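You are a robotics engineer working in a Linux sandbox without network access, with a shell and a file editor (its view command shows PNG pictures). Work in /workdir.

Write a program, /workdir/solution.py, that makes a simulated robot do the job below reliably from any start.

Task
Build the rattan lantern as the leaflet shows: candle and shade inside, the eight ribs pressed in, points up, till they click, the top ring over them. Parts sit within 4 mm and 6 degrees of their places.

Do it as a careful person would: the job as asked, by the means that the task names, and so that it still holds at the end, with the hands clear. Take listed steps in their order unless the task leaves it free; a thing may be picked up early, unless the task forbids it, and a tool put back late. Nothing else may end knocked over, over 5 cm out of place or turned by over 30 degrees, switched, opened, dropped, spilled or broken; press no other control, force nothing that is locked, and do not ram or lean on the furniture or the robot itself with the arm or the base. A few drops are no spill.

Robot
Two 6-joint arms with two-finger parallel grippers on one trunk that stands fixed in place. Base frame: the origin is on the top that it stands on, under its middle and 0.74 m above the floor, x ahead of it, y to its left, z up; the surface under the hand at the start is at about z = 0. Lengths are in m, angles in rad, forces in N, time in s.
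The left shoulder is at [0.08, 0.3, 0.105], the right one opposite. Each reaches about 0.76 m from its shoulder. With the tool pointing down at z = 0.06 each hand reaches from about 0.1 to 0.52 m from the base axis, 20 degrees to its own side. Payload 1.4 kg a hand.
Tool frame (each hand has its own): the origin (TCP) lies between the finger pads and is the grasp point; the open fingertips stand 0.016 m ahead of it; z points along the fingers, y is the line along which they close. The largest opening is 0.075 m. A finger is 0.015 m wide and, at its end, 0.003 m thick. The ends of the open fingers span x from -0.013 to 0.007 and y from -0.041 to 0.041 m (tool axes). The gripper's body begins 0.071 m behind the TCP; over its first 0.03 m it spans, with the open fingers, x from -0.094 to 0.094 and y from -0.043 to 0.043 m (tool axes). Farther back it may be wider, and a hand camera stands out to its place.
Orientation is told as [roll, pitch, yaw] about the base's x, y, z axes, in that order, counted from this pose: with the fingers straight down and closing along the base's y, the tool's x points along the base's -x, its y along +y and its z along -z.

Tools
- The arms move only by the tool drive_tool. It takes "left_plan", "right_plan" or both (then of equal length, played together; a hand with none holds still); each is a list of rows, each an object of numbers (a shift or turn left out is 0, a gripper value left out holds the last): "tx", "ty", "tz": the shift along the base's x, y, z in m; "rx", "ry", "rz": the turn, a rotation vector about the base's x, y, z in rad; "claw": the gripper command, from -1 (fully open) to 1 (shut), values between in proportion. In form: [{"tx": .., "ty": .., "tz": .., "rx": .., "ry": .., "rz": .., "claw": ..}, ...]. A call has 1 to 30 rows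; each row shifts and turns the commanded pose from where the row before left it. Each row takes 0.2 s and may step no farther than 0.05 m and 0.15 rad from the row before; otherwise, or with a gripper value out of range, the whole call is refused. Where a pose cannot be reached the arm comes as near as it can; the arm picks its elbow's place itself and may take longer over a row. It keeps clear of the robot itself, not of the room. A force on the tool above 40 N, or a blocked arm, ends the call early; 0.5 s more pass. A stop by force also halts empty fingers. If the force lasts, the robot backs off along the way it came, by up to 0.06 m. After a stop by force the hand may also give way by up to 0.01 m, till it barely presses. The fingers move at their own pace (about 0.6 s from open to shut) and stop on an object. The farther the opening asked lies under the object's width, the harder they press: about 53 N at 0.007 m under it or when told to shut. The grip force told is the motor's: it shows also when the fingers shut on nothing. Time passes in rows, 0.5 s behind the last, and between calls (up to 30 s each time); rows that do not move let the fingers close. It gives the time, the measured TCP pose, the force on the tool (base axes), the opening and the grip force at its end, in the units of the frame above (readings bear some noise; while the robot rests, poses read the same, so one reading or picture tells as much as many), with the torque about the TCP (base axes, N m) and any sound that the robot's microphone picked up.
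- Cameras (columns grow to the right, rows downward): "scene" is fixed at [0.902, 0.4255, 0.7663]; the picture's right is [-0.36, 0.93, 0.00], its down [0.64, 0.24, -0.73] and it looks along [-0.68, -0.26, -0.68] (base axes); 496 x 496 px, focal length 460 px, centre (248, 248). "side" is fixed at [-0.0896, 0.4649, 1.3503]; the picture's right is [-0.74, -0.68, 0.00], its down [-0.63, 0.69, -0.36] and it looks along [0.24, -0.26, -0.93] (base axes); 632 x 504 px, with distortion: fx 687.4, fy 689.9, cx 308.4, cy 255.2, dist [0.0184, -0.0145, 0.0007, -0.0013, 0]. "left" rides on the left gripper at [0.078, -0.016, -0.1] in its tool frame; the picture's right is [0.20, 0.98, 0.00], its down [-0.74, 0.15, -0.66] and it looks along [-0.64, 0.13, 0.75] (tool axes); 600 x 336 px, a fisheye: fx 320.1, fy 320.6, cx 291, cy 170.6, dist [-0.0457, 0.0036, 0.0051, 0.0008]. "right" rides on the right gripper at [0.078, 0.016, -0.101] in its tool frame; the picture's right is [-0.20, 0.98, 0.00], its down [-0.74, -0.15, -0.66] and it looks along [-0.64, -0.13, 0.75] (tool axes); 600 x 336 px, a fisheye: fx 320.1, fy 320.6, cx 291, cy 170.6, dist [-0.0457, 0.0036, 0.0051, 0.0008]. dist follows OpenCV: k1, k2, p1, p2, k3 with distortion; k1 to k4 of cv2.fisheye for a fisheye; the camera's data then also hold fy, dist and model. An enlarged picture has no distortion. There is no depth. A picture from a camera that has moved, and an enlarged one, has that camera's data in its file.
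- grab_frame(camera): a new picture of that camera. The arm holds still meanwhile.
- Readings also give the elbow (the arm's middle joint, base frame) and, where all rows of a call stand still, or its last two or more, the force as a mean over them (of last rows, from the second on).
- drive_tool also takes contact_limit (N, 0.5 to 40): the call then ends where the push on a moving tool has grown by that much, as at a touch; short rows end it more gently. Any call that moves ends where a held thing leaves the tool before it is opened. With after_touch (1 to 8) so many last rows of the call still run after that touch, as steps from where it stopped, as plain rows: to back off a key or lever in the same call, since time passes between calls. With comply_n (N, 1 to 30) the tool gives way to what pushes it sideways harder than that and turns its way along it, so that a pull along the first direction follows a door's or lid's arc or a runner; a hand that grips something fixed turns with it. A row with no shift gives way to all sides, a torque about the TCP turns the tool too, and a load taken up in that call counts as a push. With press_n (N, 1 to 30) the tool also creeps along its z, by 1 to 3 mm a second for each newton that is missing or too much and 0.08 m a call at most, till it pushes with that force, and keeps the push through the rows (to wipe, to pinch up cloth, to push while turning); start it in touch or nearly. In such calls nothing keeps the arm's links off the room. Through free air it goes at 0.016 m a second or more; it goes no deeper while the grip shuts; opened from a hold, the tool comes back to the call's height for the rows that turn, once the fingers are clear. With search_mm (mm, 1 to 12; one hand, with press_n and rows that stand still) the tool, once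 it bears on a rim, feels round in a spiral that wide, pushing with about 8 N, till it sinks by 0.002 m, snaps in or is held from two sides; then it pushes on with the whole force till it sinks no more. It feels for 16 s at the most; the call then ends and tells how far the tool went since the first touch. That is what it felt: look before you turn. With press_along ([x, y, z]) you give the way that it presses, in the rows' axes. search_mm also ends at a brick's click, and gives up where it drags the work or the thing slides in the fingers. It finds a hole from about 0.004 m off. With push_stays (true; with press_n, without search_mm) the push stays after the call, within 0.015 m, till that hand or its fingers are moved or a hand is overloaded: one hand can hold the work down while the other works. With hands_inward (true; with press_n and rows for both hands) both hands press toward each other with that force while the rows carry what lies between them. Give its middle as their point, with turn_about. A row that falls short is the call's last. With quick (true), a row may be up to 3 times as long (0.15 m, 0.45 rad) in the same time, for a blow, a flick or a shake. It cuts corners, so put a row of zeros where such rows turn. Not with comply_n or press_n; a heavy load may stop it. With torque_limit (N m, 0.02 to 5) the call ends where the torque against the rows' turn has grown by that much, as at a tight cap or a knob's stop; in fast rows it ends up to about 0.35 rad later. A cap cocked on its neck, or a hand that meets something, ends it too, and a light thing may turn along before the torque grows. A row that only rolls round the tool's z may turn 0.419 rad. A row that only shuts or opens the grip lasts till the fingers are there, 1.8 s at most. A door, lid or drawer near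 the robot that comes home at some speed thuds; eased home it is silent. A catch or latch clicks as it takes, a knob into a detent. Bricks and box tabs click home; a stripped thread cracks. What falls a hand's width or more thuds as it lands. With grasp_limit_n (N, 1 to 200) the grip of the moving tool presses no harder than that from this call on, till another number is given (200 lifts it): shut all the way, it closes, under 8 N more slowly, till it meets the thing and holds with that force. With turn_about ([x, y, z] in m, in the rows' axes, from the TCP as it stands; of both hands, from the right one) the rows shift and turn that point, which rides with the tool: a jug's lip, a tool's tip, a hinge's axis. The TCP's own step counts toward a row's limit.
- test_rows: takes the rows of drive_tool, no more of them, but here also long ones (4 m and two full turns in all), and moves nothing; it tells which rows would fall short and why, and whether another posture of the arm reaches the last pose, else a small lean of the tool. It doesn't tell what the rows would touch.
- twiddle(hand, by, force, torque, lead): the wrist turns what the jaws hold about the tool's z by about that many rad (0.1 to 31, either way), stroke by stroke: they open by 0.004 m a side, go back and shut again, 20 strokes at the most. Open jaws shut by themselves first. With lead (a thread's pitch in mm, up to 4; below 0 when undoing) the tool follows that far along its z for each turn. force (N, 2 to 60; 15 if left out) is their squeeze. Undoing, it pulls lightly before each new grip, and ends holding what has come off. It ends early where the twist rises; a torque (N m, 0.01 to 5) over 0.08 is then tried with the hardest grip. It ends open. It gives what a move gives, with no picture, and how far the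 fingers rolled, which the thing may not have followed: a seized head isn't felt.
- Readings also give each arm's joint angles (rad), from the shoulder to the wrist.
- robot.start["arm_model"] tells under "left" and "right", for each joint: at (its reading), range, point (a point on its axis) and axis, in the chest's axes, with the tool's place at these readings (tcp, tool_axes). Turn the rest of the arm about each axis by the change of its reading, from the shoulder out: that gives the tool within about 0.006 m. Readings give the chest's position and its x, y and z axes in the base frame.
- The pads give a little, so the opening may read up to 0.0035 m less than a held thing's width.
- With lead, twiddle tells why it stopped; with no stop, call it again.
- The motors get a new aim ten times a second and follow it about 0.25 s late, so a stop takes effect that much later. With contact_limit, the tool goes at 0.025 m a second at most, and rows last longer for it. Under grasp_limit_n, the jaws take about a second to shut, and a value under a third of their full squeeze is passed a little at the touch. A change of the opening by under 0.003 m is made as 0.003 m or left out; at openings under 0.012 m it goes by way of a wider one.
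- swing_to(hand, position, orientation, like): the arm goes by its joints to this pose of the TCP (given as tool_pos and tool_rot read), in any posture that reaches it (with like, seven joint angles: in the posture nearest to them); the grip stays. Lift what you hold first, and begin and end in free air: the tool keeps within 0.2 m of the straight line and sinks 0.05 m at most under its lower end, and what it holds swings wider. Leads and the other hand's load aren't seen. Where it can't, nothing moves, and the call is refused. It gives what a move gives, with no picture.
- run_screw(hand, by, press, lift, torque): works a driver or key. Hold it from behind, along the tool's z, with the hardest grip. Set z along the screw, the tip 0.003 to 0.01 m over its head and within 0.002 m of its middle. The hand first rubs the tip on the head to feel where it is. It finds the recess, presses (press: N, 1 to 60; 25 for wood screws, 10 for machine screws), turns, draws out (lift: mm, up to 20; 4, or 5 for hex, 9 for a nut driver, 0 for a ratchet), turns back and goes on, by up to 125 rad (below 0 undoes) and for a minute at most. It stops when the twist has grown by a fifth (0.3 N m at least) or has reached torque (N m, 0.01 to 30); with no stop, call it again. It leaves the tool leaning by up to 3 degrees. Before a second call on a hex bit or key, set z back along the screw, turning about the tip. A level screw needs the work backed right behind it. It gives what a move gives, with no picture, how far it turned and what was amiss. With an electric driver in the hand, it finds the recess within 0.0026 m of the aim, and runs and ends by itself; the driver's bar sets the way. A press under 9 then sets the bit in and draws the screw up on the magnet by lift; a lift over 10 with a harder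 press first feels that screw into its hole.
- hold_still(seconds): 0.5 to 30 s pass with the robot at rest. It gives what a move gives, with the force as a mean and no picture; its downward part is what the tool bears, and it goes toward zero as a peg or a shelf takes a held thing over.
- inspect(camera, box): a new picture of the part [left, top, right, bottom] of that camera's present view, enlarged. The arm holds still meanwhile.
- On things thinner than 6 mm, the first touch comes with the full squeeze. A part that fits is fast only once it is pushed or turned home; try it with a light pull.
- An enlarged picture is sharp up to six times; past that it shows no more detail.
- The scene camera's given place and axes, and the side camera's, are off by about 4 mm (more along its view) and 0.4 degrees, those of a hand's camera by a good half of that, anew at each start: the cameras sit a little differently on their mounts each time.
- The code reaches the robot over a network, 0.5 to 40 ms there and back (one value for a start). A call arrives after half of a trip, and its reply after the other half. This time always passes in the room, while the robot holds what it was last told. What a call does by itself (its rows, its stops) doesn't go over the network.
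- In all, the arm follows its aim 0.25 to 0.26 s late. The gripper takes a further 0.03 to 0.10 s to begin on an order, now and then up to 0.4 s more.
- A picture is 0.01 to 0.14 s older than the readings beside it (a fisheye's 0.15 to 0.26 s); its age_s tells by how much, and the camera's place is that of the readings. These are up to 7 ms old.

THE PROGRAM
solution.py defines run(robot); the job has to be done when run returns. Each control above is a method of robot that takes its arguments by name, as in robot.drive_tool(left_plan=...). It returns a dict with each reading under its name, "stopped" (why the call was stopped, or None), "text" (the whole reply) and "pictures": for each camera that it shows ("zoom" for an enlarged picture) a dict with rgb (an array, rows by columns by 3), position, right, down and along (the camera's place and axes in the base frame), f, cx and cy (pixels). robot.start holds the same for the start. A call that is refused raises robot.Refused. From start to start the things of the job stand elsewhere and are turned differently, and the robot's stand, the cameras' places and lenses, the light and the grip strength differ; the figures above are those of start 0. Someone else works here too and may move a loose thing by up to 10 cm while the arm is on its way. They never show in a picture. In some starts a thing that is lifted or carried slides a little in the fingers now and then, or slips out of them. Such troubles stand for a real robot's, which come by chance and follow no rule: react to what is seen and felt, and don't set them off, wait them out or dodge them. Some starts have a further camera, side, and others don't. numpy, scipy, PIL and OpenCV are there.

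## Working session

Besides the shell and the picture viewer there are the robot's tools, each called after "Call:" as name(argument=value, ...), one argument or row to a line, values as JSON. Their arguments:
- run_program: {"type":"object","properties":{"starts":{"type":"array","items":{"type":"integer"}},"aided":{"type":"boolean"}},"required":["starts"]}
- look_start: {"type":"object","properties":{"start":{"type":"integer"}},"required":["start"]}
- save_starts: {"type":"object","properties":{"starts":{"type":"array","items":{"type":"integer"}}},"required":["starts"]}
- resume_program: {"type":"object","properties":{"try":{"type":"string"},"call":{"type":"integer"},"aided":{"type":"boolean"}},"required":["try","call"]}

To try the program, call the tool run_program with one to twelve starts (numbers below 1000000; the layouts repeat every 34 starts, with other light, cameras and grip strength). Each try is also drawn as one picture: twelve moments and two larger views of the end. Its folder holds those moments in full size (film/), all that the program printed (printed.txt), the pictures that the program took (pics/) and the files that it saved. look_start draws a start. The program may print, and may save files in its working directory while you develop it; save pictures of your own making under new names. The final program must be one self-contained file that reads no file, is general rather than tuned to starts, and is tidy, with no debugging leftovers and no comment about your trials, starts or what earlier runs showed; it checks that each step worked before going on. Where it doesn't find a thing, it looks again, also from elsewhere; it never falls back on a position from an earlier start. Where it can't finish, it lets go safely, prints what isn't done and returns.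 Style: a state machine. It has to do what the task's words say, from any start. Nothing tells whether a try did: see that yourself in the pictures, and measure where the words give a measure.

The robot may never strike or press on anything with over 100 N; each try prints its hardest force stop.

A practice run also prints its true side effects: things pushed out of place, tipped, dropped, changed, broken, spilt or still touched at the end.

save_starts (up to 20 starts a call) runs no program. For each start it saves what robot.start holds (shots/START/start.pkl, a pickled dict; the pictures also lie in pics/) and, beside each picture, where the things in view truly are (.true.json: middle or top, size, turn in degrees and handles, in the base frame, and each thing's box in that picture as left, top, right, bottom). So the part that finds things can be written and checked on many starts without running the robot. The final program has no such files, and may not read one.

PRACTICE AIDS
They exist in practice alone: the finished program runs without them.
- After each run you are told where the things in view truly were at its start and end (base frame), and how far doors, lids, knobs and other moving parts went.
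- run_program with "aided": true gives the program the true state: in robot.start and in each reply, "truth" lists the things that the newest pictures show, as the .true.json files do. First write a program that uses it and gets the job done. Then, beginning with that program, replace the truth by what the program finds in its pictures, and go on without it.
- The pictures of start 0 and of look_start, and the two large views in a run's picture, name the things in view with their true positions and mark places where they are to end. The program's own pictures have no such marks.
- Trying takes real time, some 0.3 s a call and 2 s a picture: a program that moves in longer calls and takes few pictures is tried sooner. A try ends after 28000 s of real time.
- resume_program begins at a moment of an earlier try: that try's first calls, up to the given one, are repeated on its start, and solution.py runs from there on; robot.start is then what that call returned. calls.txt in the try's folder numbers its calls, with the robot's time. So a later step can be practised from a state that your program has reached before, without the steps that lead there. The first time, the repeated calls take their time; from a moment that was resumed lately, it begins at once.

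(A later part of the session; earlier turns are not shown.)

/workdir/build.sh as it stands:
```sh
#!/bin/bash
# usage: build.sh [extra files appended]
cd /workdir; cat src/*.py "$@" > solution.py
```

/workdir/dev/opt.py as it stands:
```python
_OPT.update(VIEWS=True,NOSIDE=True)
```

```bash
cd /workdir && cat src/f_sight.py
```

```text
# ---------------------------------------------------------------- looking for and at parts

NARROW = 0.004
NO_POINTS = np.zeros((0, 3))
BASE_PLAY = spread_of(0.001, 0.0002, 0.002, 0.012)


class Sight:
    """Moves the cameras about and keeps the world up to date with what they see."""

    def __init__(self, rig):
        self.rig, self.world, self.base_doubt = rig, None, None
        self.calibrated = self.surveyed = False

    def obstacles(self):
        known = self.world.obstacles() if self.world else [POST]
        return known + [TABLE if self.surveyed else UNSEEN]

    def park(self, arm, away_from=(), showing=NO_POINTS):
        """Draw an arm back, clear of these solids and leaving these points to the fixed cameras."""
        rests = arm.rests()
        cost = np.linspace(0, 0.15, len(rests.p))
        if away_from:
            cost += 10 * np.maximum(0.1 - arm.clearance(rests, away_from), 0)
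        for eye, _ in self.rig.fixed.values() if len(showing) else []:
            cost += [arm.solid(rests[k]).hides(showing, eye.p).mean() for k in range(len(cost))]
        if not arm.go_to_any(rests[np.argsort(cost)], self.obstacles(), 0.01, NARROW):
            raise Trouble(f"the {arm.side} arm finds no way back")

    def aim_at(self, arm, wish, avoiding=()):
        """Bring an arm's camera to the wished view; tell whether it got there."""
        screens = [arm.other.solid()] + (self.world.screens() if self.world else [])
        return arm.go_to_any(arm.vantages(wish, screens)[0], self.obstacles() + list(avoiding), 0.03, NARROW)

    def find_base(self):
        """Look with the fixed cameras, the arms out of their way; failing that, with the hands'."""
        rig = self.rig
        middle = np.c_[tuple(grid(np.linspace(0.24, 0.4, 7), np.linspace(-0.3, 0.3, 21), [BOARD]))]
        for arm in rig.arms.values():
            self.park(arm, showing=middle)
        if any(map(self.spot_base, rig.fixed)):
            return
        for arm in rig.arms.values():
            for inward in 0.15, 0.3, 0.0:
                spot = arm.foot + 0.25 * AHEAD - inward * np.sign(arm.foot[1]) * LEFT
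                if self.aim_at(arm, Wish(spot + 2 * HOLES, 0.4, 60)) and self.spot_base(arm.side):
                    return
            self.park(arm)
        raise Trouble("the lantern's base is not in sight")

    def spot_base(self, name):
        """Look for the base with one camera; tell whether it showed. The top ring is much like it."""
        for place in base_places(self.rig.frame(name))[:3]:
            pose = Pose(place)
            if self.rig.sees(name, BASE.rims(pose), []) > 0.6:
                view = self.rig.zoom(name, BASE.rims(pose), 0.015)
                base, ring = (Fit([view], kind.shape, pose, spread_of(0.012, spin=kind.spin))
                              for kind in (BASE, RING))
                if base.support > max(0.55, ring.support):
                    self.world, self.base_doubt = World(base.pose), base.doubt
                    return True
        return False

    def learn_from_base(self, name):
        """Better a camera's pose by a look at the base, if that shows well."""
        base = self.world.base
        eye, doubt = self.rig.eye(name)
        if self.rig.sees(name, BASE.rims(base), []) > 0.4:
            margin = 0.01 + 2 * np.sqrt(carried_to(doubt, eye.p, base.p).diagonal()[:3].max())
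            fit = Fit([self.rig.zoom(name, BASE.rims(base), margin)], base_shape, base, spread_of())
            if fit.seen.sum() > max(0.5 * fit.expected.sum(), 70):
                self.rig.learn(fit)

    def calibrate(self):
        """Let every camera see the base, the hands' from several sides."""
        base = self.world.base
        holes = base.at(HOLES + (BASE_HEIGHT + 0.001) * UP)
        for arm in self.rig.arms.values():
            eyes = []
            while len(arm.chain.sightings) < 4:
                if len(eyes) == 9:
                    raise Trouble(f"the {arm.side} camera does not make out the base")
                if self.aim_at(arm, Wish(holes, 0.3, 55, eyes)):
                    self.learn_from_base(arm.side)
                eyes.append(self.rig.eye(arm.side)[0].p)
            self.park(arm, showing=BASE.rims(base))
        self.settle_base()
        for name in self.rig.fixed:
            self.learn_from_base(name)
        self.calibrated = True

    def settle_base(self):
        """Shift and turn the base to where it best agrees with what both arms have seen."""
        base, chains = self.world.base, [arm.chain for arm in self.rig.arms.values()]
        firmness, pull = map(sum, zip(*(chain.pull_on(base) for chain in chains)))
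        step = self.base_doubt @ np.linalg.solve(np.eye(6) + firmness @ self.base_doubt, pull)
        self.world = World(base.nudged(step))
        for chain in chains:
            chain.follow(self.world.base @ base.inverse)

    def sweep(self, spots):
        """Pictures of the table round each of these spots, from the arms that are near it."""
        views = []
        for arm in self.rig.arms.values():
            eyes = []
            for spot in spots:
                far, farther = (norm(spot - one.foot) for one in (arm, arm.other))
                points = spot + np.vstack([0.11 * heading(np.arange(6) * np.pi / 3) + 0.04 * UP, [0.15 * UP]])
                for elevation in (65, 50, 45) if far <= farther else (50,) if far < 0.6 else ():
                    if self.aim_at(arm, Wish(points, 0.4, elevation, eyes[-2:])):
                        views.append(self.rig.frame(arm.side))
                        eyes.append(views[-1].pose.p)
            if eyes:
                self.park(arm, showing=np.array(spots))
        return views + [self.rig.frame(name) for name in self.rig.fixed]

    def survey(self, focus, wanted):
        """Look round the focus first, then all over the table, till every loose part is known."""
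        world, self.surveyed, views = self.world, False, []
        along = [world.base.p + [-0.03, y, 0] for y in (-0.27, 0.0, 0.22, 0.42)]
        beside = [world.base.p + [x, y, 0] for x, y in zip(*grid([-0.16, 0.08], [-0.35, -0.1, 0.15, 0.4]))]
        for spots in [[focus]] * (focus is not None) + [along, beside]:
            views = views[-8:] + self.sweep(spots)
            self.confirm(views, world.loose)
            for kind in METHODS:
                if world.missing(kind):
                    self.search(views, kind)
            if not any(map(world.missing, METHODS)):
                break
        self.surveyed = True
        if not any(part.kind is wanted for part in world.loose):
            raise Trouble(f"no loose {wanted.name} is in sight")

    def best_views(self, views, part):
        """Those of the views that show most of a part, and most sharply."""
        points = part.kind.rims(part.pose, np.linspace(0, part.kind.height, 4))

        def worth(view):
            hidden = hidden_by(view.arms + self.world.screens(part), points, view.pose.p)
            return np.mean(view.lens.inside(view.project(points)) & ~hidden) ** 2 / view.blur_at(part.middle)

        return sorted(views, key=worth)[:-6:-1]

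    def fit_part(self, views, part, doubt):
        world, kind = self.world, part.kind
        return Fit(views, kind.shape, part.pose, doubt, world.screens(part), world.twins(kind, part))

    def confirm(self, views, parts):
        """Forget those of the loose parts that these views show not to be in their places."""
        for part in list(parts):
            fit = self.fit_part(self.best_views(views, part), part, part.doubt + spread_of(0.002, 0.001, 0.02))
            if fit.support < 0.4 and fit.expected.sum() > (120 if part.kind is RIB else 70):
                self.world.loose.remove(part)

    def glance(self, but):
        """See with the fixed cameras that the bulky parts which the arms pass by have not been moved."""
        bulky = [part for part in self.world.loose if part.kind in (CANDLE, SHADE) and part is not but]
        if bulky:
            points = np.vstack([part.kind.rims(part.pose) for part in bulky])
            names = [name for name in self.rig.fixed if self.rig.sees(name, points, []) > 0.5]
            self.confirm([self.rig.zoom(name, points, 0.03) for name in names], bulky if names else [])
        for part in set(bulky) - set(self.world.loose):
            raise Trouble(f"the {part.kind.name} has been moved")

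    def search(self, views, kind):
        """Add the missing parts of a kind that the views show, standing or fallen; doubtful ones last."""
        world, finds = self.world, []
        volume = Volume(views, kind, world.board, world.screens(margin=0.003))
        for tilt in STANDING, FALLEN:
            wanted = world.missing(kind)
            if wanted:
                found = volume.candidates(world.screens() + world.bounds[:2], tilt)[:wanted + 3]
                merits = [merit for merit, _ in found if merit > 0.5 * found[0][0]]
                guesses = [Part(kind, pose) for _, pose in found[:len(merits)]]
                finds += zip([self.try_guess(views, guess, guesses[:wanted - 1]) for guess in guesses], merits)
                self.adopt(kind, finds, 0.52)
        self.adopt(kind, finds, 0.4)

    def adopt(self, kind, finds, support):
        """Take the best of these fits with their merits for loose parts, if they have this support."""
        world = self.world
        for fit, _ in sorted(finds, key=lambda find: -find[0].proof * find[1]):
            body = kind.balls(fit.pose)[:, :3]
            apart = all(np.median(other.solid().distance(body)) > 0 for other in world.loose + world.built)
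            if fit.proof > 0.5 and fit.support > support and apart and world.missing(kind):
                world.loose.append(Part(kind, fit.pose, fit.doubt))
        world.note_racks()

    def try_guess(self, views, guess, guesses):
        """The best fit near a guess, which the other guesses may hide; if fallen, either way round."""
        world, kind, fits = self.world, guess.kind, []
        views = self.best_views(views, guess)
        twins = world.twins(kind) + [other.solid(0.002) for other in guesses if other is not guess]
        screens = world.screens() + world.racks_under([guess])
        fallen, stout = guess.pose.tilt > 1, kind.radius > 0.02
        fine = spread_of(0.005, 0.005, 0.08, max(kind.spin, 0.008 / kind.height * fallen))
        fine[:3, :3] += np.outer(guess.pose.z, guess.pose.z) * (0.008 * fallen * (not stout)) ** 2
        for pose in [guess.pose] + [kind.flipped(guess.pose)] * int(fallen):
            for doubt, grain in [(6 * fine, 0.008)] * stout + [(fine, 0.003)]:
                doubt = carried_to(doubt, kind.middle(pose), pose.p)
                fit = Fit(views, kind.shape, pose, doubt, screens, twins, grain)
                pose = fit.pose
            fits.append(fit)
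        return max(fits, key=lambda fit: fit.proof + kind.rightness(fit))

    def face(self, arm, part, unlike):
        """Bring the arm's camera near a loose part, on another side than the given eye."""
        kind = part.kind
        points = kind.rims(part.pose, np.linspace(0.25, 1, 4) * kind.height)
        wish = Wish(points, 0.15 + kind.radius + kind.height / 3, 45, [unlike], (), self.world.twins(kind, part))
        return self.aim_at(arm, wish)

    def refind(self, arm, part, first=False):
        """Place a loose part as this arm's camera now sees it; tell how far that is from before.

        The first look has to show it; a later one only must not show it gone.
        """
        view = self.rig.zoom(arm.side, part.kind.rims(part.pose), 0.025)
        doubt = part.doubt + first * carried_to(view.doubt, view.pose.p, part.pose.p)
        view.doubt = spread_of(0.0003, 0.0003, 0.001, 0.001)
        fits = [self.fit_part([view], part, doubt + carried_to(extra, part.middle, part.pose.p))
                for extra in (spread_of(0.002, 0.002, 0.008, 0.02), spread_of(0.008, 0.002, 0.03, 0.1))]
        fit = fits[int(fits[1].support > fits[0].support + 0.15)]
        least = 0.45 if part.kind is RIB else 0.36
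        if fit.support < least if first else fit.seen.sum() < 0.32 * (fit.expected.sum() - 6):
            self.world.loose.remove(part)
            raise Trouble(f"the {part.kind.name} is not where it was seen")
        if part.pose.tilt > 1 and part.kind.rightness(fit) < -0.17:
            part.pose, part.doubt = part.kind.flipped(fit.pose), spread_of(0.003, 0.002, 0.03, 0.05)
            raise Trouble(f"the {part.kind.name} lies the other way round")
        if fit.support < 0.5 and not first:
            return 0.0
        before, part.pose, part.doubt = part.middle, fit.pose, fit.doubt
        return norm(part.middle - before)

    def post(self, watcher, seat, avoiding, unlike=()):
        return self.aim_at(watcher, self.world.wish_for(seat, unlike), avoiding)

    def anchored(self, name, part):
        """An enlarged view of a part at the lantern, posed by the lantern in it; None if it can't be."""
        world, kind = self.world, part.kind
        points = kind.rims(part.pose, (0.02, 0.07) if kind is RIB else None)
        if self.rig.sees(name, points, world.screens(part)) < 0.3:
            return None
        view = self.rig.zoom(name, np.vstack([points, BASE.rims(world.base)]), 0.012)
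        view.doubt = view.doubt + carried_to(BASE_PLAY, world.base.p, view.pose.p)
        screens = [other.solid(-0.001) for other in world.built + world.loose] + [part.solid(0.003)]
        fit = Fit([view], world.shape, world.base, spread_of(), screens, grain=0.002)
        if fit.support < 0.4:
            return None
        view.pose, view.doubt = fit.poses()[1], fit.eye_doubts[0] + spread_of(5e-5, 5e-5, 1e-4, 1e-4)
        return view

    def measure(self, part, seat, watcher, extra, sure):
        """A fit of a part near its seat, from more sides till its place is sure to this much."""
        names, views, fit = list(self.rig.lenses), [], None
        for more in range(3):
            if more and not self.post(watcher, seat, extra, [view.pose.p for view in views]):
                continue
            views += filter(None, (self.anchored(name, part) for name in names))
            names = [watcher.side]
            for doubt in part.doubt, 4 * part.doubt + spread_of(0.008, 0.006, 0.08):
                fit = self.fit_part(views, part, doubt)
                if fit.supports[:1].sum() > 0.55 or fit.support > 0.45:
                    break
            else:
                fit = None
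            if fit is not None and np.linalg.eigvalsh(fit.doubt[:2, :2]).max() < sure ** 2:
                break
        return fit
```

```bash
cd /workdir && cat src/g_job.py
```

```text
# ---------------------------------------------------------------- the job

PRESS_FORCES = (5, 10, 13, 16, 19, 23, 27)
MOST_SETBACKS = 11


class Job:
    """The state machine. Each state is a method that returns the next, or None at the end."""

    def __init__(self, robot):
        self.rig = Rig(robot)
        self.sight = Sight(self.rig)
        self.plan = self.held = self.focus = None
        self.setbacks = self.clicks = 0
        self.mishaps = Trouble, robot.Refused, ValueError

    @property
    def world(self):
        return self.sight.world

    def run(self, state):
        while state is not None:
            try:
                state = state()
            except self.mishaps as mishap:
                state = self.setback(f"{state.__name__}: {mishap}", self.recover)

    def setback(self, text, remedy):
        """Count a step that failed or went aside; give the remedy while there is still patience."""
        print(text)
        self.setbacks += 1
        return remedy if self.setbacks <= MOST_SETBACKS else self.give_up

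    # What is in the hand

    def in_hand(self):
        """The held part as it should now be."""
        part = self.plan.part
        part.pose = self.plan.arm.hand @ self.held
        return part

    def hold(self, held):
        self.held = held
        self.plan.arm.load = NO_LOAD if held is None else self.plan.part.kind.balls(held)

    def grip_is_right(self):
        width = METHODS[self.plan.part.kind].width
        return max(width - 0.005, 0.001) < self.plan.arm.width < width + 0.006

    def check_grip(self):
        if not self.grip_is_right():
            raise Trouble(f"the {self.plan.part.kind.name} is not in the fingers")

    def is_holding(self):
        return self.held is not None and self.grip_is_right()

    def has_clicked(self):
        return bool(self.plan.seat) and self.plan.part.kind is RIB and self.rig.clicks > self.clicks

    def loosen(self, shift, tilt):
        """Allow that the held part may have shifted and swung about the fingers by so much."""
        part = self.in_hand()
        play = spread_of(shift, shift, tilt, tilt * (part.kind is RING))
        part.doubt = part.doubt + carried_to(play, self.plan.arm.hand.p, part.pose.p)

    def hand_for(self, shift):
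        return self.plan.goal.shifted(shift) @ self.held.inverse

    def working_space(self):
        """The arm at the first stop and at the goal."""
        plan = self.plan
        hand = plan.goal @ plan.grip
        shifts = plan.stops[0], 0.05 * UP, 0
        return [plan.arm.solid(hand.shifted(shift), plan.arm.load) for shift in shifts]

    def travel(self, goal, opening=None):
        """Take the working arm to the goal; the other makes way if need be."""
        arm, other = self.plan.arm, self.plan.arm.other
        space = [arm.solid(hand, arm.load) for hand in (arm.hand, goal)]
        crowded = other.clearance(other.hand, space[1:]) < 0.04
        if crowded or not arm.travel(goal, self.sight.obstacles(), opening):
            self.sight.park(other, space)
            if not arm.travel(goal, self.sight.obstacles(), opening):
                raise Trouble(f"the {arm.side} arm has no free way")

    def home_in(self, stand_off, first=False):
        """Look at the part to be taken, and keep at this stand-off from it till the looks agree."""
        plan, part = self.plan, self.plan.part
        for look in range(3):
            if self.sight.refind(plan.arm, part, first and not look) < 0.006:
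                return
            plan.arm.move(part.pose @ plan.grip @ stand_off)
        raise Trouble(f"the {part.kind.name}'s place is unsure")

    def miss(self, stop, sure):
        """Measure the held part: how far it is from a stop sideways, and how far it is turned."""
        plan, part = self.plan, self.in_hand()
        fit = self.sight.measure(part, plan.seat, plan.arm.other, self.working_space(), sure)
        self.check_grip()
        if fit is None:
            raise Trouble(f"the {part.kind.name} in the hand is not made out")
        part.doubt = fit.doubt
        self.hold(plan.arm.hand.inverse @ fit.pose)
        gap = fit.pose.gap(plan.goal.shifted(stop))
        return norm(gap[:2]), norm(gap[3:])

    def come_down_to(self, stop):
        """Reach a stop from above, so that the joints' play lies as it will further down."""
        self.plan.arm.move(self.hand_for(stop + 0.005 * UP), self.hand_for(stop), step=0.008)
        self.loosen(0.0005, 0.003)

    def descend(self, beside):
        """Lower the held part stage by stage, mending the aim anew where it pushes a rib out of its
        click; tell whether it got down."""
        plan = self.plan
        for height in METHODS[plan.part.kind].stages:
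            for _ in range(3):
                plan.arm.move(self.hand_for(beside + height * UP), step=0.004, touching=height < 0.006)
                if (self.in_hand().pose.p - plan.goal.p)[2] > max(height, 0) + 0.004:
                    return False
                if self.rig.clicks >= self.clicks:
                    break
        return True

    def let_go(self, doubt):
        """Leave the part, which should be at its goal, and draw the fingers off upward."""
        arm, part = self.plan.arm, self.plan.part
        part.pose, part.doubt = self.plan.goal, doubt
        self.world.loose.append(part)
        self.hold(None)
        arm.grip(min(METHODS[part.kind].width + 0.016, OPEN_WIDTH))
        raised = arm.hand.shifted(np.outer([0.06, 0.05, 0.04, 0.03], UP))
        arm.move(raised[np.argmax(arm.linkage.inverse(raised)[1] > [0.05, 0.05, 0.05, -9])], step=0.015)

    def put_down(self):
        self.plan.arm.move(self.hand_for(0.01 * UP), self.hand_for(-0.001 * UP), step=0.008, touching=True)
        self.let_go(spread_of(0.005, 0.001, 0.05, self.plan.part.kind.spin / 3))

    def back_out(self, seats):
        """Raise the held part to its first stop, and plan anew for the first of these seats that will do."""
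        plan, arm = self.plan, self.plan.arm
        height = (self.in_hand().pose.p - plan.goal.p)[2]
        if height < plan.stops[0][2]:
            arm.move(arm.hand.shifted((plan.stops[0][2] - height) * UP), step=0.01)
        self.loosen(0.003, 0.05)
        plans = (replan(self.world, self.rig, arm, plan.part, self.held.inverse, seat) for seat in seats)
        self.plan = next(filter(None, plans), plan)

    # States

    def begin(self):
        for arm in self.rig.arms.values():
            arm.rise()
        if self.world is None:
            self.sight.find_base()
        return self.calibrate

    def calibrate(self):
        self.sight.calibrate()
        return self.survey

    def survey(self):
        self.sight.survey(self.focus, self.world.open_seats[0].kind)
        return self.choose

    def choose(self):
        """Pick the next seat in the leaflet's order, a part for it and a way to get it there."""
        world = self.world
        if not world.open_seats:
            return self.finish
        kind = world.open_seats[0].kind
        parts = [part for part in world.loose if part.kind is kind]
        if not parts:
            return self.survey
        parts = [part for part in parts if norm((part.middle - world.base.p)[:2]) < BASE_RADIUS + 0.04] or parts
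        if kind is RIB and not any(part.kind is RIB for part in world.built) and not self.setbacks:
            rank_seats(world, self.rig)
        seat = max((seat for seat in world.open_seats if seat.kind is kind),
                   key=lambda seat: any(enters(part, seat) for part in parts))
        parts = [part for part in parts if enters(part, seat)] or parts
        planner = Planner(world, self.rig, parts, seat, self.setbacks / 2)
        self.plan = planner.direct(parts) or planner.indirect()
        if self.plan is None:
            self.focus = parts[0].middle * [1, 1, 0]
            world.loose.remove(parts[0])
            raise Trouble(f"no arm can take the {kind.name} as it seems to lie")
        self.focus, self.clicks = self.plan.part.middle * [1, 1, 0], self.rig.clicks
        return self.approach

    def approach(self):
        """Look whether the part is still there, and go before it."""
        plan, arm, part = self.plan, self.plan.arm, self.plan.part
        hand = part.pose @ plan.grip
        self.world.tried.append(hand)
        space = [arm.solid(one) for one in (hand, lifted(part.pose, hand, plan.lift))]
        if arm.other.clearance(arm.other.hand, space) < 0.04:
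            self.sight.park(arm.other, space)
        seen = self.sight.face(arm, part, (hand @ APPROACH @ arm.chain.mount).p)
        if seen:
            self.sight.refind(arm, part, first=True)
        self.travel(part.pose @ plan.grip @ APPROACH, METHODS[part.kind].opening)
        self.sight.glance(part)
        self.home_in(APPROACH, first=not seen)
        return self.grasp

    def grasp(self):
        """Go round the part, seeing on the way that it is still there; take it and lift it."""
        plan, arm, part = self.plan, self.plan.arm, self.plan.part
        arm.move(part.pose @ plan.grip @ APPROACH, part.pose @ plan.grip @ NEAR)
        self.home_in(NEAR)
        hand = part.pose @ plan.grip
        arm.move(hand, step=0.01, touching=True)
        if self.sight.refind(arm, part) > 0.008:
            raise Trouble(f"the {part.kind.name} has shifted")
        self.world.loose.remove(part)
        taken = arm.hand.inverse @ part.pose
        arm.grip(0)
        self.check_grip()
        self.hold(taken.shifted((plan.grip.inverse.p - taken.p) * LEFT))
        if part.kind is RIB and plan.seat and enters(part, plan.seat) and self.setbacks % 3:
            pose = self.in_hand().pose
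            plan.goal = Pose(pose.p + (plan.goal.p - pose.p) * UP, pose.R)
            return self.press
        part.doubt = spread_of()
        self.loosen(0.003, 0.05)
        arm.move(lifted(part.pose, hand, 0.03), lifted(part.pose, hand, plan.lift), step=0.015)
        return self.carry

    def carry(self):
        self.check_grip()
        self.travel(self.hand_for(self.plan.stops[0]))
        self.check_grip()
        if self.plan.seat is None:
            return self.lay_aside
        self.sight.post(self.plan.arm.other, self.plan.seat, self.working_space())
        return self.align

    def align(self):
        """Go by the stops to just over the seat, mending the aim by what the cameras see."""
        plan, slack = self.plan, METHODS[self.plan.part.kind].slack
        for k, stop in enumerate(plan.stops):
            last = k == len(plan.stops) - 1
            for attempt in range(4):
                if k or attempt:
                    self.come_down_to(stop)
                off, turned = self.miss(stop, slack / 2 if last else 0.0015)
                if off < (slack if last else 0.012) and turned < (0.025 if last else 0.12):
                    break
        return self.insert

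    def insert(self):
        """Lower the part into its guide; if it stands on the edge, lift it and line it up anew."""
        plan, kind = self.plan, self.plan.part.kind
        method = METHODS[kind]
        for attempt in range(8):
            if self.descend((attempt > 1) * 0.8 * method.slack * heading(2.4 * attempt)):
                return self.press if kind is RIB else self.release
            self.come_down_to(plan.stops[-1])
            self.loosen(0.001, 0.03)
            for _ in range(3):
                if self.miss(plan.stops[-1], method.slack / 2)[0] < method.slack:
                    break
                self.come_down_to(plan.stops[-1])
        raise Trouble(f"the {kind.name} does not go in")

    def press(self):
        self.plan.arm.press(self.hand_for(0), PRESS_FORCES, self.has_clicked)
        return self.release

    def release(self):
        self.let_go(spread_of(0.002, 0.002, 0.02, 0.02 * (self.plan.part.kind is RING)))
        if not self.has_clicked():
            self.sight.park(self.plan.arm)
        return self.check

    def check(self):
        """A part is built in once it has clicked (a rib), or is seen to sit in its place, the hand gone."""
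        plan, part, world = self.plan, self.plan.part, self.world
        if not self.has_clicked():
            fit = self.sight.measure(part, plan.seat, plan.arm.other, [], 0.0012)
            if fit is None:
                raise Trouble(f"the {part.kind.name} is not seen in its place")
            part.pose, part.doubt = fit.pose, fit.doubt
            off = part.middle - plan.seat.middle
            if norm(off) > 0.0035 or off[2] > METHODS[part.kind].proud or part.pose.tilt > rad(4):
                return self.setback(f"check: the {part.kind.name} is {norm(off) * 1000:.0f} mm off", self.choose)
        world.loose = [other for other in world.loose if other is not part]
        world.built.append(plan.seat if part.kind is RIB else part)
        world.open_seats.remove(plan.seat)
        self.setbacks, self.clicks = 0, self.rig.clicks
        return self.choose

    def lay_aside(self):
        self.put_down()
        return self.setback(f"The {self.plan.part.kind.name} is laid down, to be taken anew.", self.choose)

    def recover(self):
        """With a part in hand try again or lay it aside; without, clear the view and look round."""
        if self.plan is not None and self.has_clicked():
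            return self.check if self.held is None else self.release
        if self.is_holding():
            self.back_out([self.plan.seat, None] if self.setbacks % 3 else [None])
            return self.carry
        if self.plan is not None:
            self.focus = self.plan.arm.hand.p * [1, 1, 0]
            self.hold(None)
            self.plan.arm.grip(max(self.plan.arm.width, METHODS[self.plan.part.kind].opening))
        for arm in self.rig.arms.values():
            arm.rise()
        if not self.sight.calibrated:
            return self.begin
        for arm in self.rig.arms.values():
            self.sight.park(arm)
        return self.survey

    def finish(self):
        for arm in self.rig.arms.values():
            self.sight.park(arm)
        print(f"All parts are in their places; {self.rig.clicks} of {len(HOLES)} ribs were heard to click.")

    def give_up(self):
        """Put down what is held, take the hands away and tell what is left to do."""
        if self.is_holding() and not self.has_clicked():
            with suppress(*self.mishaps):
                self.back_out([None])
                self.travel(self.hand_for(self.plan.stops[0]))
                self.put_down()
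        if self.held is not None:
            with suppress(*self.mishaps):
                self.plan.arm.touch_down()
                self.let_go(spread_of())
        for arm in self.rig.arms.values():
            with suppress(*self.mishaps):
                arm.rise()
                self.sight.park(arm)
        left = [seat.kind.name for seat in self.world.open_seats] if self.world else ["all of it"]
        print("Not done:", ", ".join(left) or "drawing the hands back")


def run(robot):
    job = Job(robot)
    job.run(job.begin)
```

```bash
cd /workdir && cat dev/t10.py && cat dev/hook.py && cat dev/drop.py && wc -l /tmp/first_views.txt && ls runs | tail -30
```

```text
exec(open('/workdir/dev/lib.py').read())
VERB=int(os.environ.get('V',0)); KINDS=[globals()[k.upper()] for k in os.environ.get('K','candle shade rib ring').split()]
def mid(kind,p): return p.at(.0375*UP) if kind is CANDLE else kind.middle(p)
fp=Sight.try_guess; LOG=[]
def f2(s,views,part,g):
    f=fp(s,views,part,g); LOG.append((part,f)); return f
Sight.try_guess=f2
cd=Volume.candidates; CAND=[]
def c2(s,*a,**k):
    r=cd(s,*a,**k); CAND.append((s.kind,r)); return r
Volume.candidates=c2
for f in sys.argv[1:]:
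    n=int(f.split('start')[1].split('/')[0])%34; T=truth_of(n); vs,W0=unpickle(f); vs=[revive(v) for v in vs if not(os.environ.get('NOSIDE') and v.name=='side')]
    W=World(W0.base); S=Sight(None); S.world=W; off=np.r_[W.base.p[:2]-T['base']['centre'][:2],0]; t=time.time(); out=[]; LOG.clear(); CAND.clear()
    truth={CANDLE:[T['candle']],SHADE:[T['shade']],RING:[T['ring']],RIB:T['ribs']}
    def err(kind,p): return min(norm(mid(kind,p)-off-x['centre']) for x in truth[kind])*1e3
    for kind in KINDS:
        S.search(vs,kind); ps=[p for p in W.loose if p.kind is kind]
        fs=[(err(kind,f.pose),getattr(f,os.environ.get('P','proof'))) for p,f in LOG if p.kind is kind]
        cs=[(err(kind,p),m) for k,r in CAND if k is kind for m,p in r]
        good=[s for e,s in fs if e<12]; bad=[s for e,s in fs if e>=12]
        out.append(f"{kind.name} {len(ps)} e{max([err(kind,p.pose) for p in ps],default=-1):.0f} t{np.degrees(max([p.pose.tilt for p in ps],default=0)):.0f} s{min(good,default=0):.2f}/{max(bad,default=0):.2f} m{min([m for e,m in cs if e<15][:len(truth[kind])],default=0):.2f}/{max([m for e,m in cs if e>=15],default=0):.2f}")
        if VERB:
            print([(round(e),round(float(m),2)) for e,m in cs][:14]); print([(round(e),round(float(s),2)) for e,s in fs])
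    print(f.split('/')[1][:12],len(vs),' | '.join(out),f'{time.time()-t:.0f}s',flush=True)
    with open('/tmp/fits.txt','a') as o:
        for p,x in LOG: print(f[5:],p.kind.name,round(err(p.kind,x.pose)),round(np.degrees(x.pose.tilt)),*np.round([x.proof,x.support],2),file=o)

# ================= dev hooks
import pickle,sys,types,time,os,traceback
_T0=time.time(); _LOG=open('log.txt','w'); _N=[0]; _TAG=['']; _OPT=dict(STOP=None,NOSIDE=False,RESUME=None,VIEWS=False)
exec(open('/workdir/dev/opt.py').read())
def L(*a): print(f'[{time.time()-_T0:4.0f} c{_N[0]}]',*a,file=_LOG,flush=True)
def mm(x): return np.round(np.asarray(x)*1e3,1).tolist()
class Counting:
    def __init__(s,robot): s.r=robot; s.start=robot.start; s.Refused=robot.Refused
    def __getattr__(s,k):
        f=getattr(s.r,k)
        def g(**kw):
            _N[0]+=1; r=f(**kw)
            if k!='drive_tool' and r.get('heard'): L('   !! x',r.get('heard'),k)
            if k!='drive_tool' and _N[0]<4: L('keys',list(r))
            if k=='drive_tool':
                sd='left' if 'left_plan' in kw else 'right'; s.last=r
                if r.get('heard') or r['stopped'] or 'out of reach' in r['text']: L('   !!',sd,r.get('heard'),r['stopped'],r[sd+'_force'],r['text'][r['text'].find('_elbow'):][:900] if r['stopped'] or 'out of reach' in r['text'] else '')
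            return r
        return g
def _mod():
    m=sys.modules.setdefault('<run_path>',types.ModuleType('<run_path>')); m.__dict__.update({k:v for k,v in globals().items() if isinstance(v,(type,types.FunctionType))})
class _P(pickle.Pickler):
    def persistent_id(s,o): return o.name if isinstance(o,Kind) else None
class _U(pickle.Unpickler):
    def persistent_load(s,n): return globals()[n.upper()]
def _keep(job,name):
    _mod(); r=job.rig.robot; job.rig.robot=None
    _P(open(f'st_{_N[0]}_{name}.pkl','wb')).dump((job,_N[0],name)); job.rig.robot=r
_K=[0]
def _draw(fit,k):
    v=fit.views[k]; im=v.rgb.copy()
    for t in fit.traces():
        if t.index==k:
            for u in t.uv: cv2.circle(im,tuple(int(a) for a in np.round(u*8)),10,(0,255,255),-1,cv2.LINE_AA,3)
    cv2.putText(im,f'{v.name} {fit.seen[k]:.0f}/{fit.expected[k]}',(3,im.shape[0]-8),0,.7,(255,255,0),2)
    return im
_fi=Fit.__init__
def _fit(s,views,shape,pose,doubt,*a,**k):
    _fi(s,views,shape,pose,doubt,*a,**k); _K[0]+=1; nm=shape.__name__.replace('_shape','')
    if not doubt.any(): d=carried=views[0].pose.gap(s.poses()[1]); txt=f'eye {mm(norm(d[:3]))} {mm(norm(d[3:]))}'
    else: txt=f'at {mm(s.pose.p)} d {mm(s.pose.p-pose.p)} tilt {np.round(np.degrees(s.pose.z[:2]),1).tolist()} sd {mm(np.sqrt(s.doubt.diagonal()[:4]))}'
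    L(f'   f{_K[0]} {nm} {s.support:.2f}',' '.join(f'{v.name[:2]}{int(a)}/{int(b)}' for v,a,b in zip(views,s.seen,s.expected) if b or len(views)<5),txt)
    if len(views)<=5:
        for k in range(len(views)): cv2.imwrite(f'f{_K[0]:03d}_{nm}_{k}.jpg',_draw(s,k)[...,::-1],[1,80])
Fit.__init__=_fit
def _wrap(cls,name,before=None,after=None):
    f=getattr(cls,name)
    def g(s,*a,**k):
        if before: before(s,*a,**k)
        r=f(s,*a,**k)
        if after: after(s,r,*a,**k)
        return r
    g.__name__=name; setattr(cls,name,g)
class _Stop(BaseException): pass
def _state(name):
    def b(s):
        L('STATE',name,s.plan.part.kind.name+' '+s.plan.arm.side+f' w{mm(s.plan.arm.width)}' if s.plan and name!='choose' else '')
        if name in('choose','survey','carry','align','insert'): _keep(s,name)
        if _OPT['STOP'] and _OPT['STOP'](s,name): raise _Stop()
    return b
for _n in 'begin calibrate survey choose approach grasp carry align insert press release check lay_aside recover finish give_up'.split(): _wrap(Job,_n,_state(_n))
_wrap(Job,'choose',None,lambda s,r: s.plan and r==s.approach and L(f'  plan c{s.plan.cost:.1f} {s.plan.arm.side} part {mm(s.plan.part.pose.p)} lean {180-np.degrees(s.plan.grip.tilt):.0f} lift {s.plan.lift} goal {mm(s.plan.goal.p-s.world.base.p)} seat {s.plan.seat is not None} q',np.degrees(s.plan.arm.linkage.inverse(s.plan.goal@s.plan.grip)[0]).round().tolist()))
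def _rel(job,v): return mm(v@about(UP,bearing(job.plan.goal.p-job.plan.arm.foot)))
_wrap(Job,'miss',None,lambda s,r,stop,sure: L('  miss rtz',_rel(s,s.plan.part.pose.p-s.plan.goal.p-stop),'turn',round(np.degrees(r[1]),1)))
_JOB=[None]
def _mv(s,r,*goals,**k):
    j=_JOB[0]; ex=f' part rtz {_rel(j,(s.hand@j.held).p-j.plan.goal.p)}' if j.held is not None and k.get('touching') else ''
    L(f'   mv {s.side[0]} err',mm(s.hand.p-goals[-1].p),'lag',mm(s.lag),'F',r[s.side+'_force'],ex)
_wrap(Arm,'move',None,_mv)
_wrap(Arm,'travel',None,lambda s,r,goal,*a,**k: L(f'   tr {s.side[0]} {r} to',mm(goal.p),'err',mm(s.hand.p-goal.p)))
_wrap(Volume,'candidates',None,lambda s,r,*a,**k: L('   cand',s.kind.name,[(round(float(m),2),np.round(p.p*1e3).astype(int).tolist(),round(np.degrees(p.tilt))) for m,p in r[:11 if s.kind is RIB else 4]]))
def _sv(s,views,parts):
    if _OPT['VIEWS'] and len(views)>2:
        import copy; _mod(); vs=[copy.copy(v) for v in views]
        for v in vs: v.log=None; v.__dict__.pop('clear',None)
        _P(open(f'views_{_N[0]}.pkl','wb')).dump((vs,s.world))
        if _OPT['VIEWS']=='stop': raise _Stop()
_wrap(Sight,'confirm',_sv)
_wrap(Sight,'refind',None,lambda s,r,arm,part,first=False: L('  refind',first,mm(r)))
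_print=print
def print(*a,**k):
    _print(*a,**k)
    if 'file' not in k: L('PRINT',*a)
def run(robot):
    robot=Counting(robot)
    if _OPT['NOSIDE']: robot.start['pictures'].pop('side',None)
    if _OPT['RESUME']:
        _mod(); job,_N[0],name=_U(open(_OPT['RESUME'],'rb')).load(); job.rig.robot=robot
    else: job,name=Job(robot),'begin'
    _JOB[0]=job
    try: job.run(getattr(job,name))
    except _Stop: print('stopped')
    except Exception: print(traceback.format_exc()[-900:])
    print(f'{time.time()-_T0:.0f} s, {_N[0]} calls')

_wrap(Sight,'settle_base',lambda s: L('base before',mm(s.world.base.p),np.degrees(bearing(s.world.base.R[:,0])).round(2),mm(np.sqrt(s.base_doubt.diagonal()))),lambda s,r: L('base after',mm(s.world.base.p),np.degrees(bearing(s.world.base.R[:,0])).round(2)))
_run0=run
def run(robot):
    _run0(robot); import resource; L('RSS',resource.getrusage(0).ru_maxrss//1024)
_rt=Kind.rightness
def _rightness(s,fit):
    r=_rt(s,fit)
    if s.mark and fit.pose.tilt>1: L(f'   rightness {r:.2f} own {fit.boldness(s.mark):.2f}')
    return r
Kind.rightness=_rightness

# ===== injected drops
_R=np.random.default_rng(int(time.time()*1e6)%2**32+os.getpid()); _D=dict(armed=None,seen=set(),state='')
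def _arm_drop(job):
    key=len(job.world.built); kind=job.plan.part.kind.name
    _D['armed']=None
    if key not in _D['seen'] or _OPT.get('AGAIN'):
        _D['seen'].add(key)
        if _R.random()<_OPT['DROP'].get(kind,0): _D['armed']='grasp' if _R.random()<_OPT.get('LIFT',0.3) else 'carry'
for _n in 'choose approach grasp carry align recover'.split():
    def _b(s,_n=_n):
        _D['state']=_n
        if _n=='grasp' or (_n=='carry' and _OPT['RESUME'] and not _D['seen']): _arm_drop(s)
    _wrap(Job,_n,_b)
_send=Arm.send
def _dsend(s,aims,opening=None,**k):
    j=_JOB[0]
    if _D['armed']==_D['state'] and j.held is not None and s is j.plan.arm and len(aims)>4:
        _D['armed']=None; n=int(len(aims)*_R.uniform(*_OPT.get('WHEN',(0.3,1.05)))); n=min(n,len(aims),30)
        rows=[]
        for aim in aims[:n]: rows.append(dict(zip(ROW_KEYS,map(float,s.aim.gap(aim))))); s.aim=aim
        rows[-1]['claw']=float(np.clip(1-2*(s.width+0.012)/OPEN_WIDTH,-1,1))
        s.rig.call('drive_tool',**{s.side+'_plan':rows}); p=j.in_hand().pose
        print('DROP',j.plan.part.kind.name,_D['state'],n,len(aims),np.round((p.p-j.world.base.p)*1e3).tolist())
        s.grip(0); raise Trouble('dropped')
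    return _send(s,aims,opening,**k)
Arm.send=_dsend
37 /tmp/first_views.txt
021_start64
022_start42
023_start42
024_start34
024_start35
024_start36
024_start37
024_start38
024_start42
025_start34
025_start35
025_start36
025_start38
025_start53
025_start62
026_start68
026_start69
026_start71
026_start76
026_start80
026_start96
027_start69
028_start110
028_start69
028_start77
028_start83
028_start86
028_start87
028_start94
028_start97
```

```bash
cd /workdir && cp -r src /tmp/src_028 && F=$(for r in $(tail -20 /tmp/first_views.txt); do ls -v runs/$r/views_*.pkl | head -1; done) && echo "$F" > /tmp/fv.txt && ./build.sh && (K=candle NOSIDE=1 python3 dev/t10.py $(head -10 /tmp/fv.txt) > /tmp/a1.txt & K=candle NOSIDE=1 python3 dev/t10.py $(tail -10 /tmp/fv.txt) > /tmp/a2.txt; wait; cat /tmp/a1.txt /tmp/a2.txt); cat dev/lib.py | head -40
```

```text
import glob,pickle,json,sys,time,os
for _f in sorted(glob.glob('/workdir/src/*.py')): exec(compile(open(_f).read(),_f,'exec'))
np.set_printoptions(precision=2,suppress=True,linewidth=200)
def draw(fit,k=0,size=400):
    v=fit.views[k]; im=v.rgb.copy()
    for t in fit.traces():
        if t.index==k:
            for u in t.uv: cv2.circle(im,tuple(int(a) for a in np.round(u*8)),10,(0,255,255),-1,cv2.LINE_AA,3)
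    im=cv2.resize(im,(size,int(size*im.shape[0]/im.shape[1])),interpolation=cv2.INTER_AREA)
    cv2.putText(im,f'{v.name} {fit.seen[k]:.0f}/{fit.expected[k]}',(3,14),0,.5,(255,255,0),1)
    return im
def sheet(ims,n=4,name='/workdir/v/a.png'):
    h=max(i.shape[0] for i in ims); w=max(i.shape[1] for i in ims)
    ims=[np.pad(i,((0,h-i.shape[0]),(0,w-i.shape[1]),(0,0))) for i in ims]
    while len(ims)%n: ims.append(np.zeros_like(ims[0]))
    cv2.imwrite(name,np.vstack([np.hstack(ims[i:i+n]) for i in range(0,len(ims),n)])[...,::-1])
def load_pic(png):
    j=json.load(open(png[:-4]+'.json')); j['rgb']=cv2.imread(png)[...,::-1].copy(); return j
def tune(items,dims,its=6,width=.0015,fix=()):
    """items: (view,pose,shape(dims)->fn,free 'eye'|'part',hidden) ; joint fit of dims"""
    names=list(dims); d=dict(dims); items=[list(i) for i in items]
    for it in range(its):
        n=len(names); H=np.eye(n)*1e4; b=np.zeros(n); back=[]; stats={}
        for I in items:
            views,pose,shape,free,hid=I; A=[];D=[];r=[];w=[]
            for v in views:
                es=shape(d)(pose,v.pose.p); ds=[shape({**d,k:d[k]+1e-6})(pose,v.pose.p) for k in names]
                for ei,e in enumerate(es):
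                    keep=v.lens.inside(v.project(e.points),8)
                    if hid is not None: keep&=~hid(e.points,v.pose.p)
                    if keep.sum()<3 or any(len(x[ei].points)!=len(keep) for x in ds): continue
                    e=e.only(keep); t=Trace(0,v,e,v.pose,lever_of(e.points,pose.p))
                    o,c=t.offsets(width if it<3 else width/2)
                    A.append(np.einsum('ni,nij->nj',t.normal,t.J)/t.scale)
                    D.append(np.stack([((v.project(x[ei].points[keep])-t.uv)*t.normal).sum(1)/t.scale/1e-6 for x in ds],1))
                    r.append(o); w.append((c>.1)/(1+(o/(width/3 if it<3 else .0003))**2)**2/.0002**2); stats.setdefault(ei,[]).append(o[c>.1])
            A,D,r,w=map(np.concatenate,(A,D,r,w)); Hi=np.linalg.inv((A.T*w)@A+np.eye(6)*1e2); C=(A.T*w)@D
            H+=(D.T*w)@D-C.T@Hi@C; b+=(D.T*w)@r-C.T@Hi@((A.T*w)@r); back.append((Hi,C,(A.T*w)@r))
        for k in fix: H[names.index(k),names.index(k)]+=1e16
        s=np.linalg.solve(H,b)ls: cannot access 'runs/runs/021_start37/views_63.pkl/views_*.pkl': No such file or directory
ls: cannot access 'runs/runs/021_start38/views_86.pkl/views_*.pkl': No such file or directory
ls: cannot access 'runs/runs/021_start42/views_62.pkl/views_*.pkl': No such file or directory
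ls: cannot access 'runs/runs/021_start52/views_61.pkl/views_*.pkl': No such file or directory
ls: cannot access 'runs/runs/021_start53/views_63.pkl/views_*.pkl': No such file or directory
ls: cannot access 'runs/runs/021_start62/views_63.pkl/views_*.pkl': No such file or directory
ls: cannot access 'runs/runs/021_start63/views_61.pkl/views_*.pkl': No such file or directory
ls: cannot access 'runs/runs/021_start64/views_61.pkl/views_*.pkl': No such file or directory
ls: cannot access 'runs/runs/024_start34/views_63.pkl/views_*.pkl': No such file or directory
ls: cannot access 'runs/runs/024_start35/views_59.pkl/views_*.pkl': No such file or directory
ls: cannot access 'runs/runs/024_start36/views_62.pkl/views_*.pkl': No such file or directory
ls: cannot access 'runs/runs/024_start37/views_69.pkl/views_*.pkl': No such file or directory
ls: cannot access 'runs/runs/024_start38/views_69.pkl/views_*.pkl': No such file or directory
ls: cannot access 'runs/runs/024_start42/views_62.pkl/views_*.pkl': No such file or directory
ls: cannot access 'runs/runs/025_start34/views_65.pkl/views_*.pkl': No such file or directory
ls: cannot access 'runs/runs/025_start35/views_61.pkl/views_*.pkl': No such file or directory
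ls: cannot access 'runs/runs/025_start36/views_64.pkl/views_*.pkl': No such file or directory
ls: cannot access 'runs/runs/025_start38/views_68.pkl/views_*.pkl': No such file or directory
ls: cannot access 'runs/runs/025_start53/views_66.pkl/views_*.pkl': No such file or directory
ls: cannot access 'runs/runs/025_start62/views_66.pkl/views_*.pkl': No such file or directory
```

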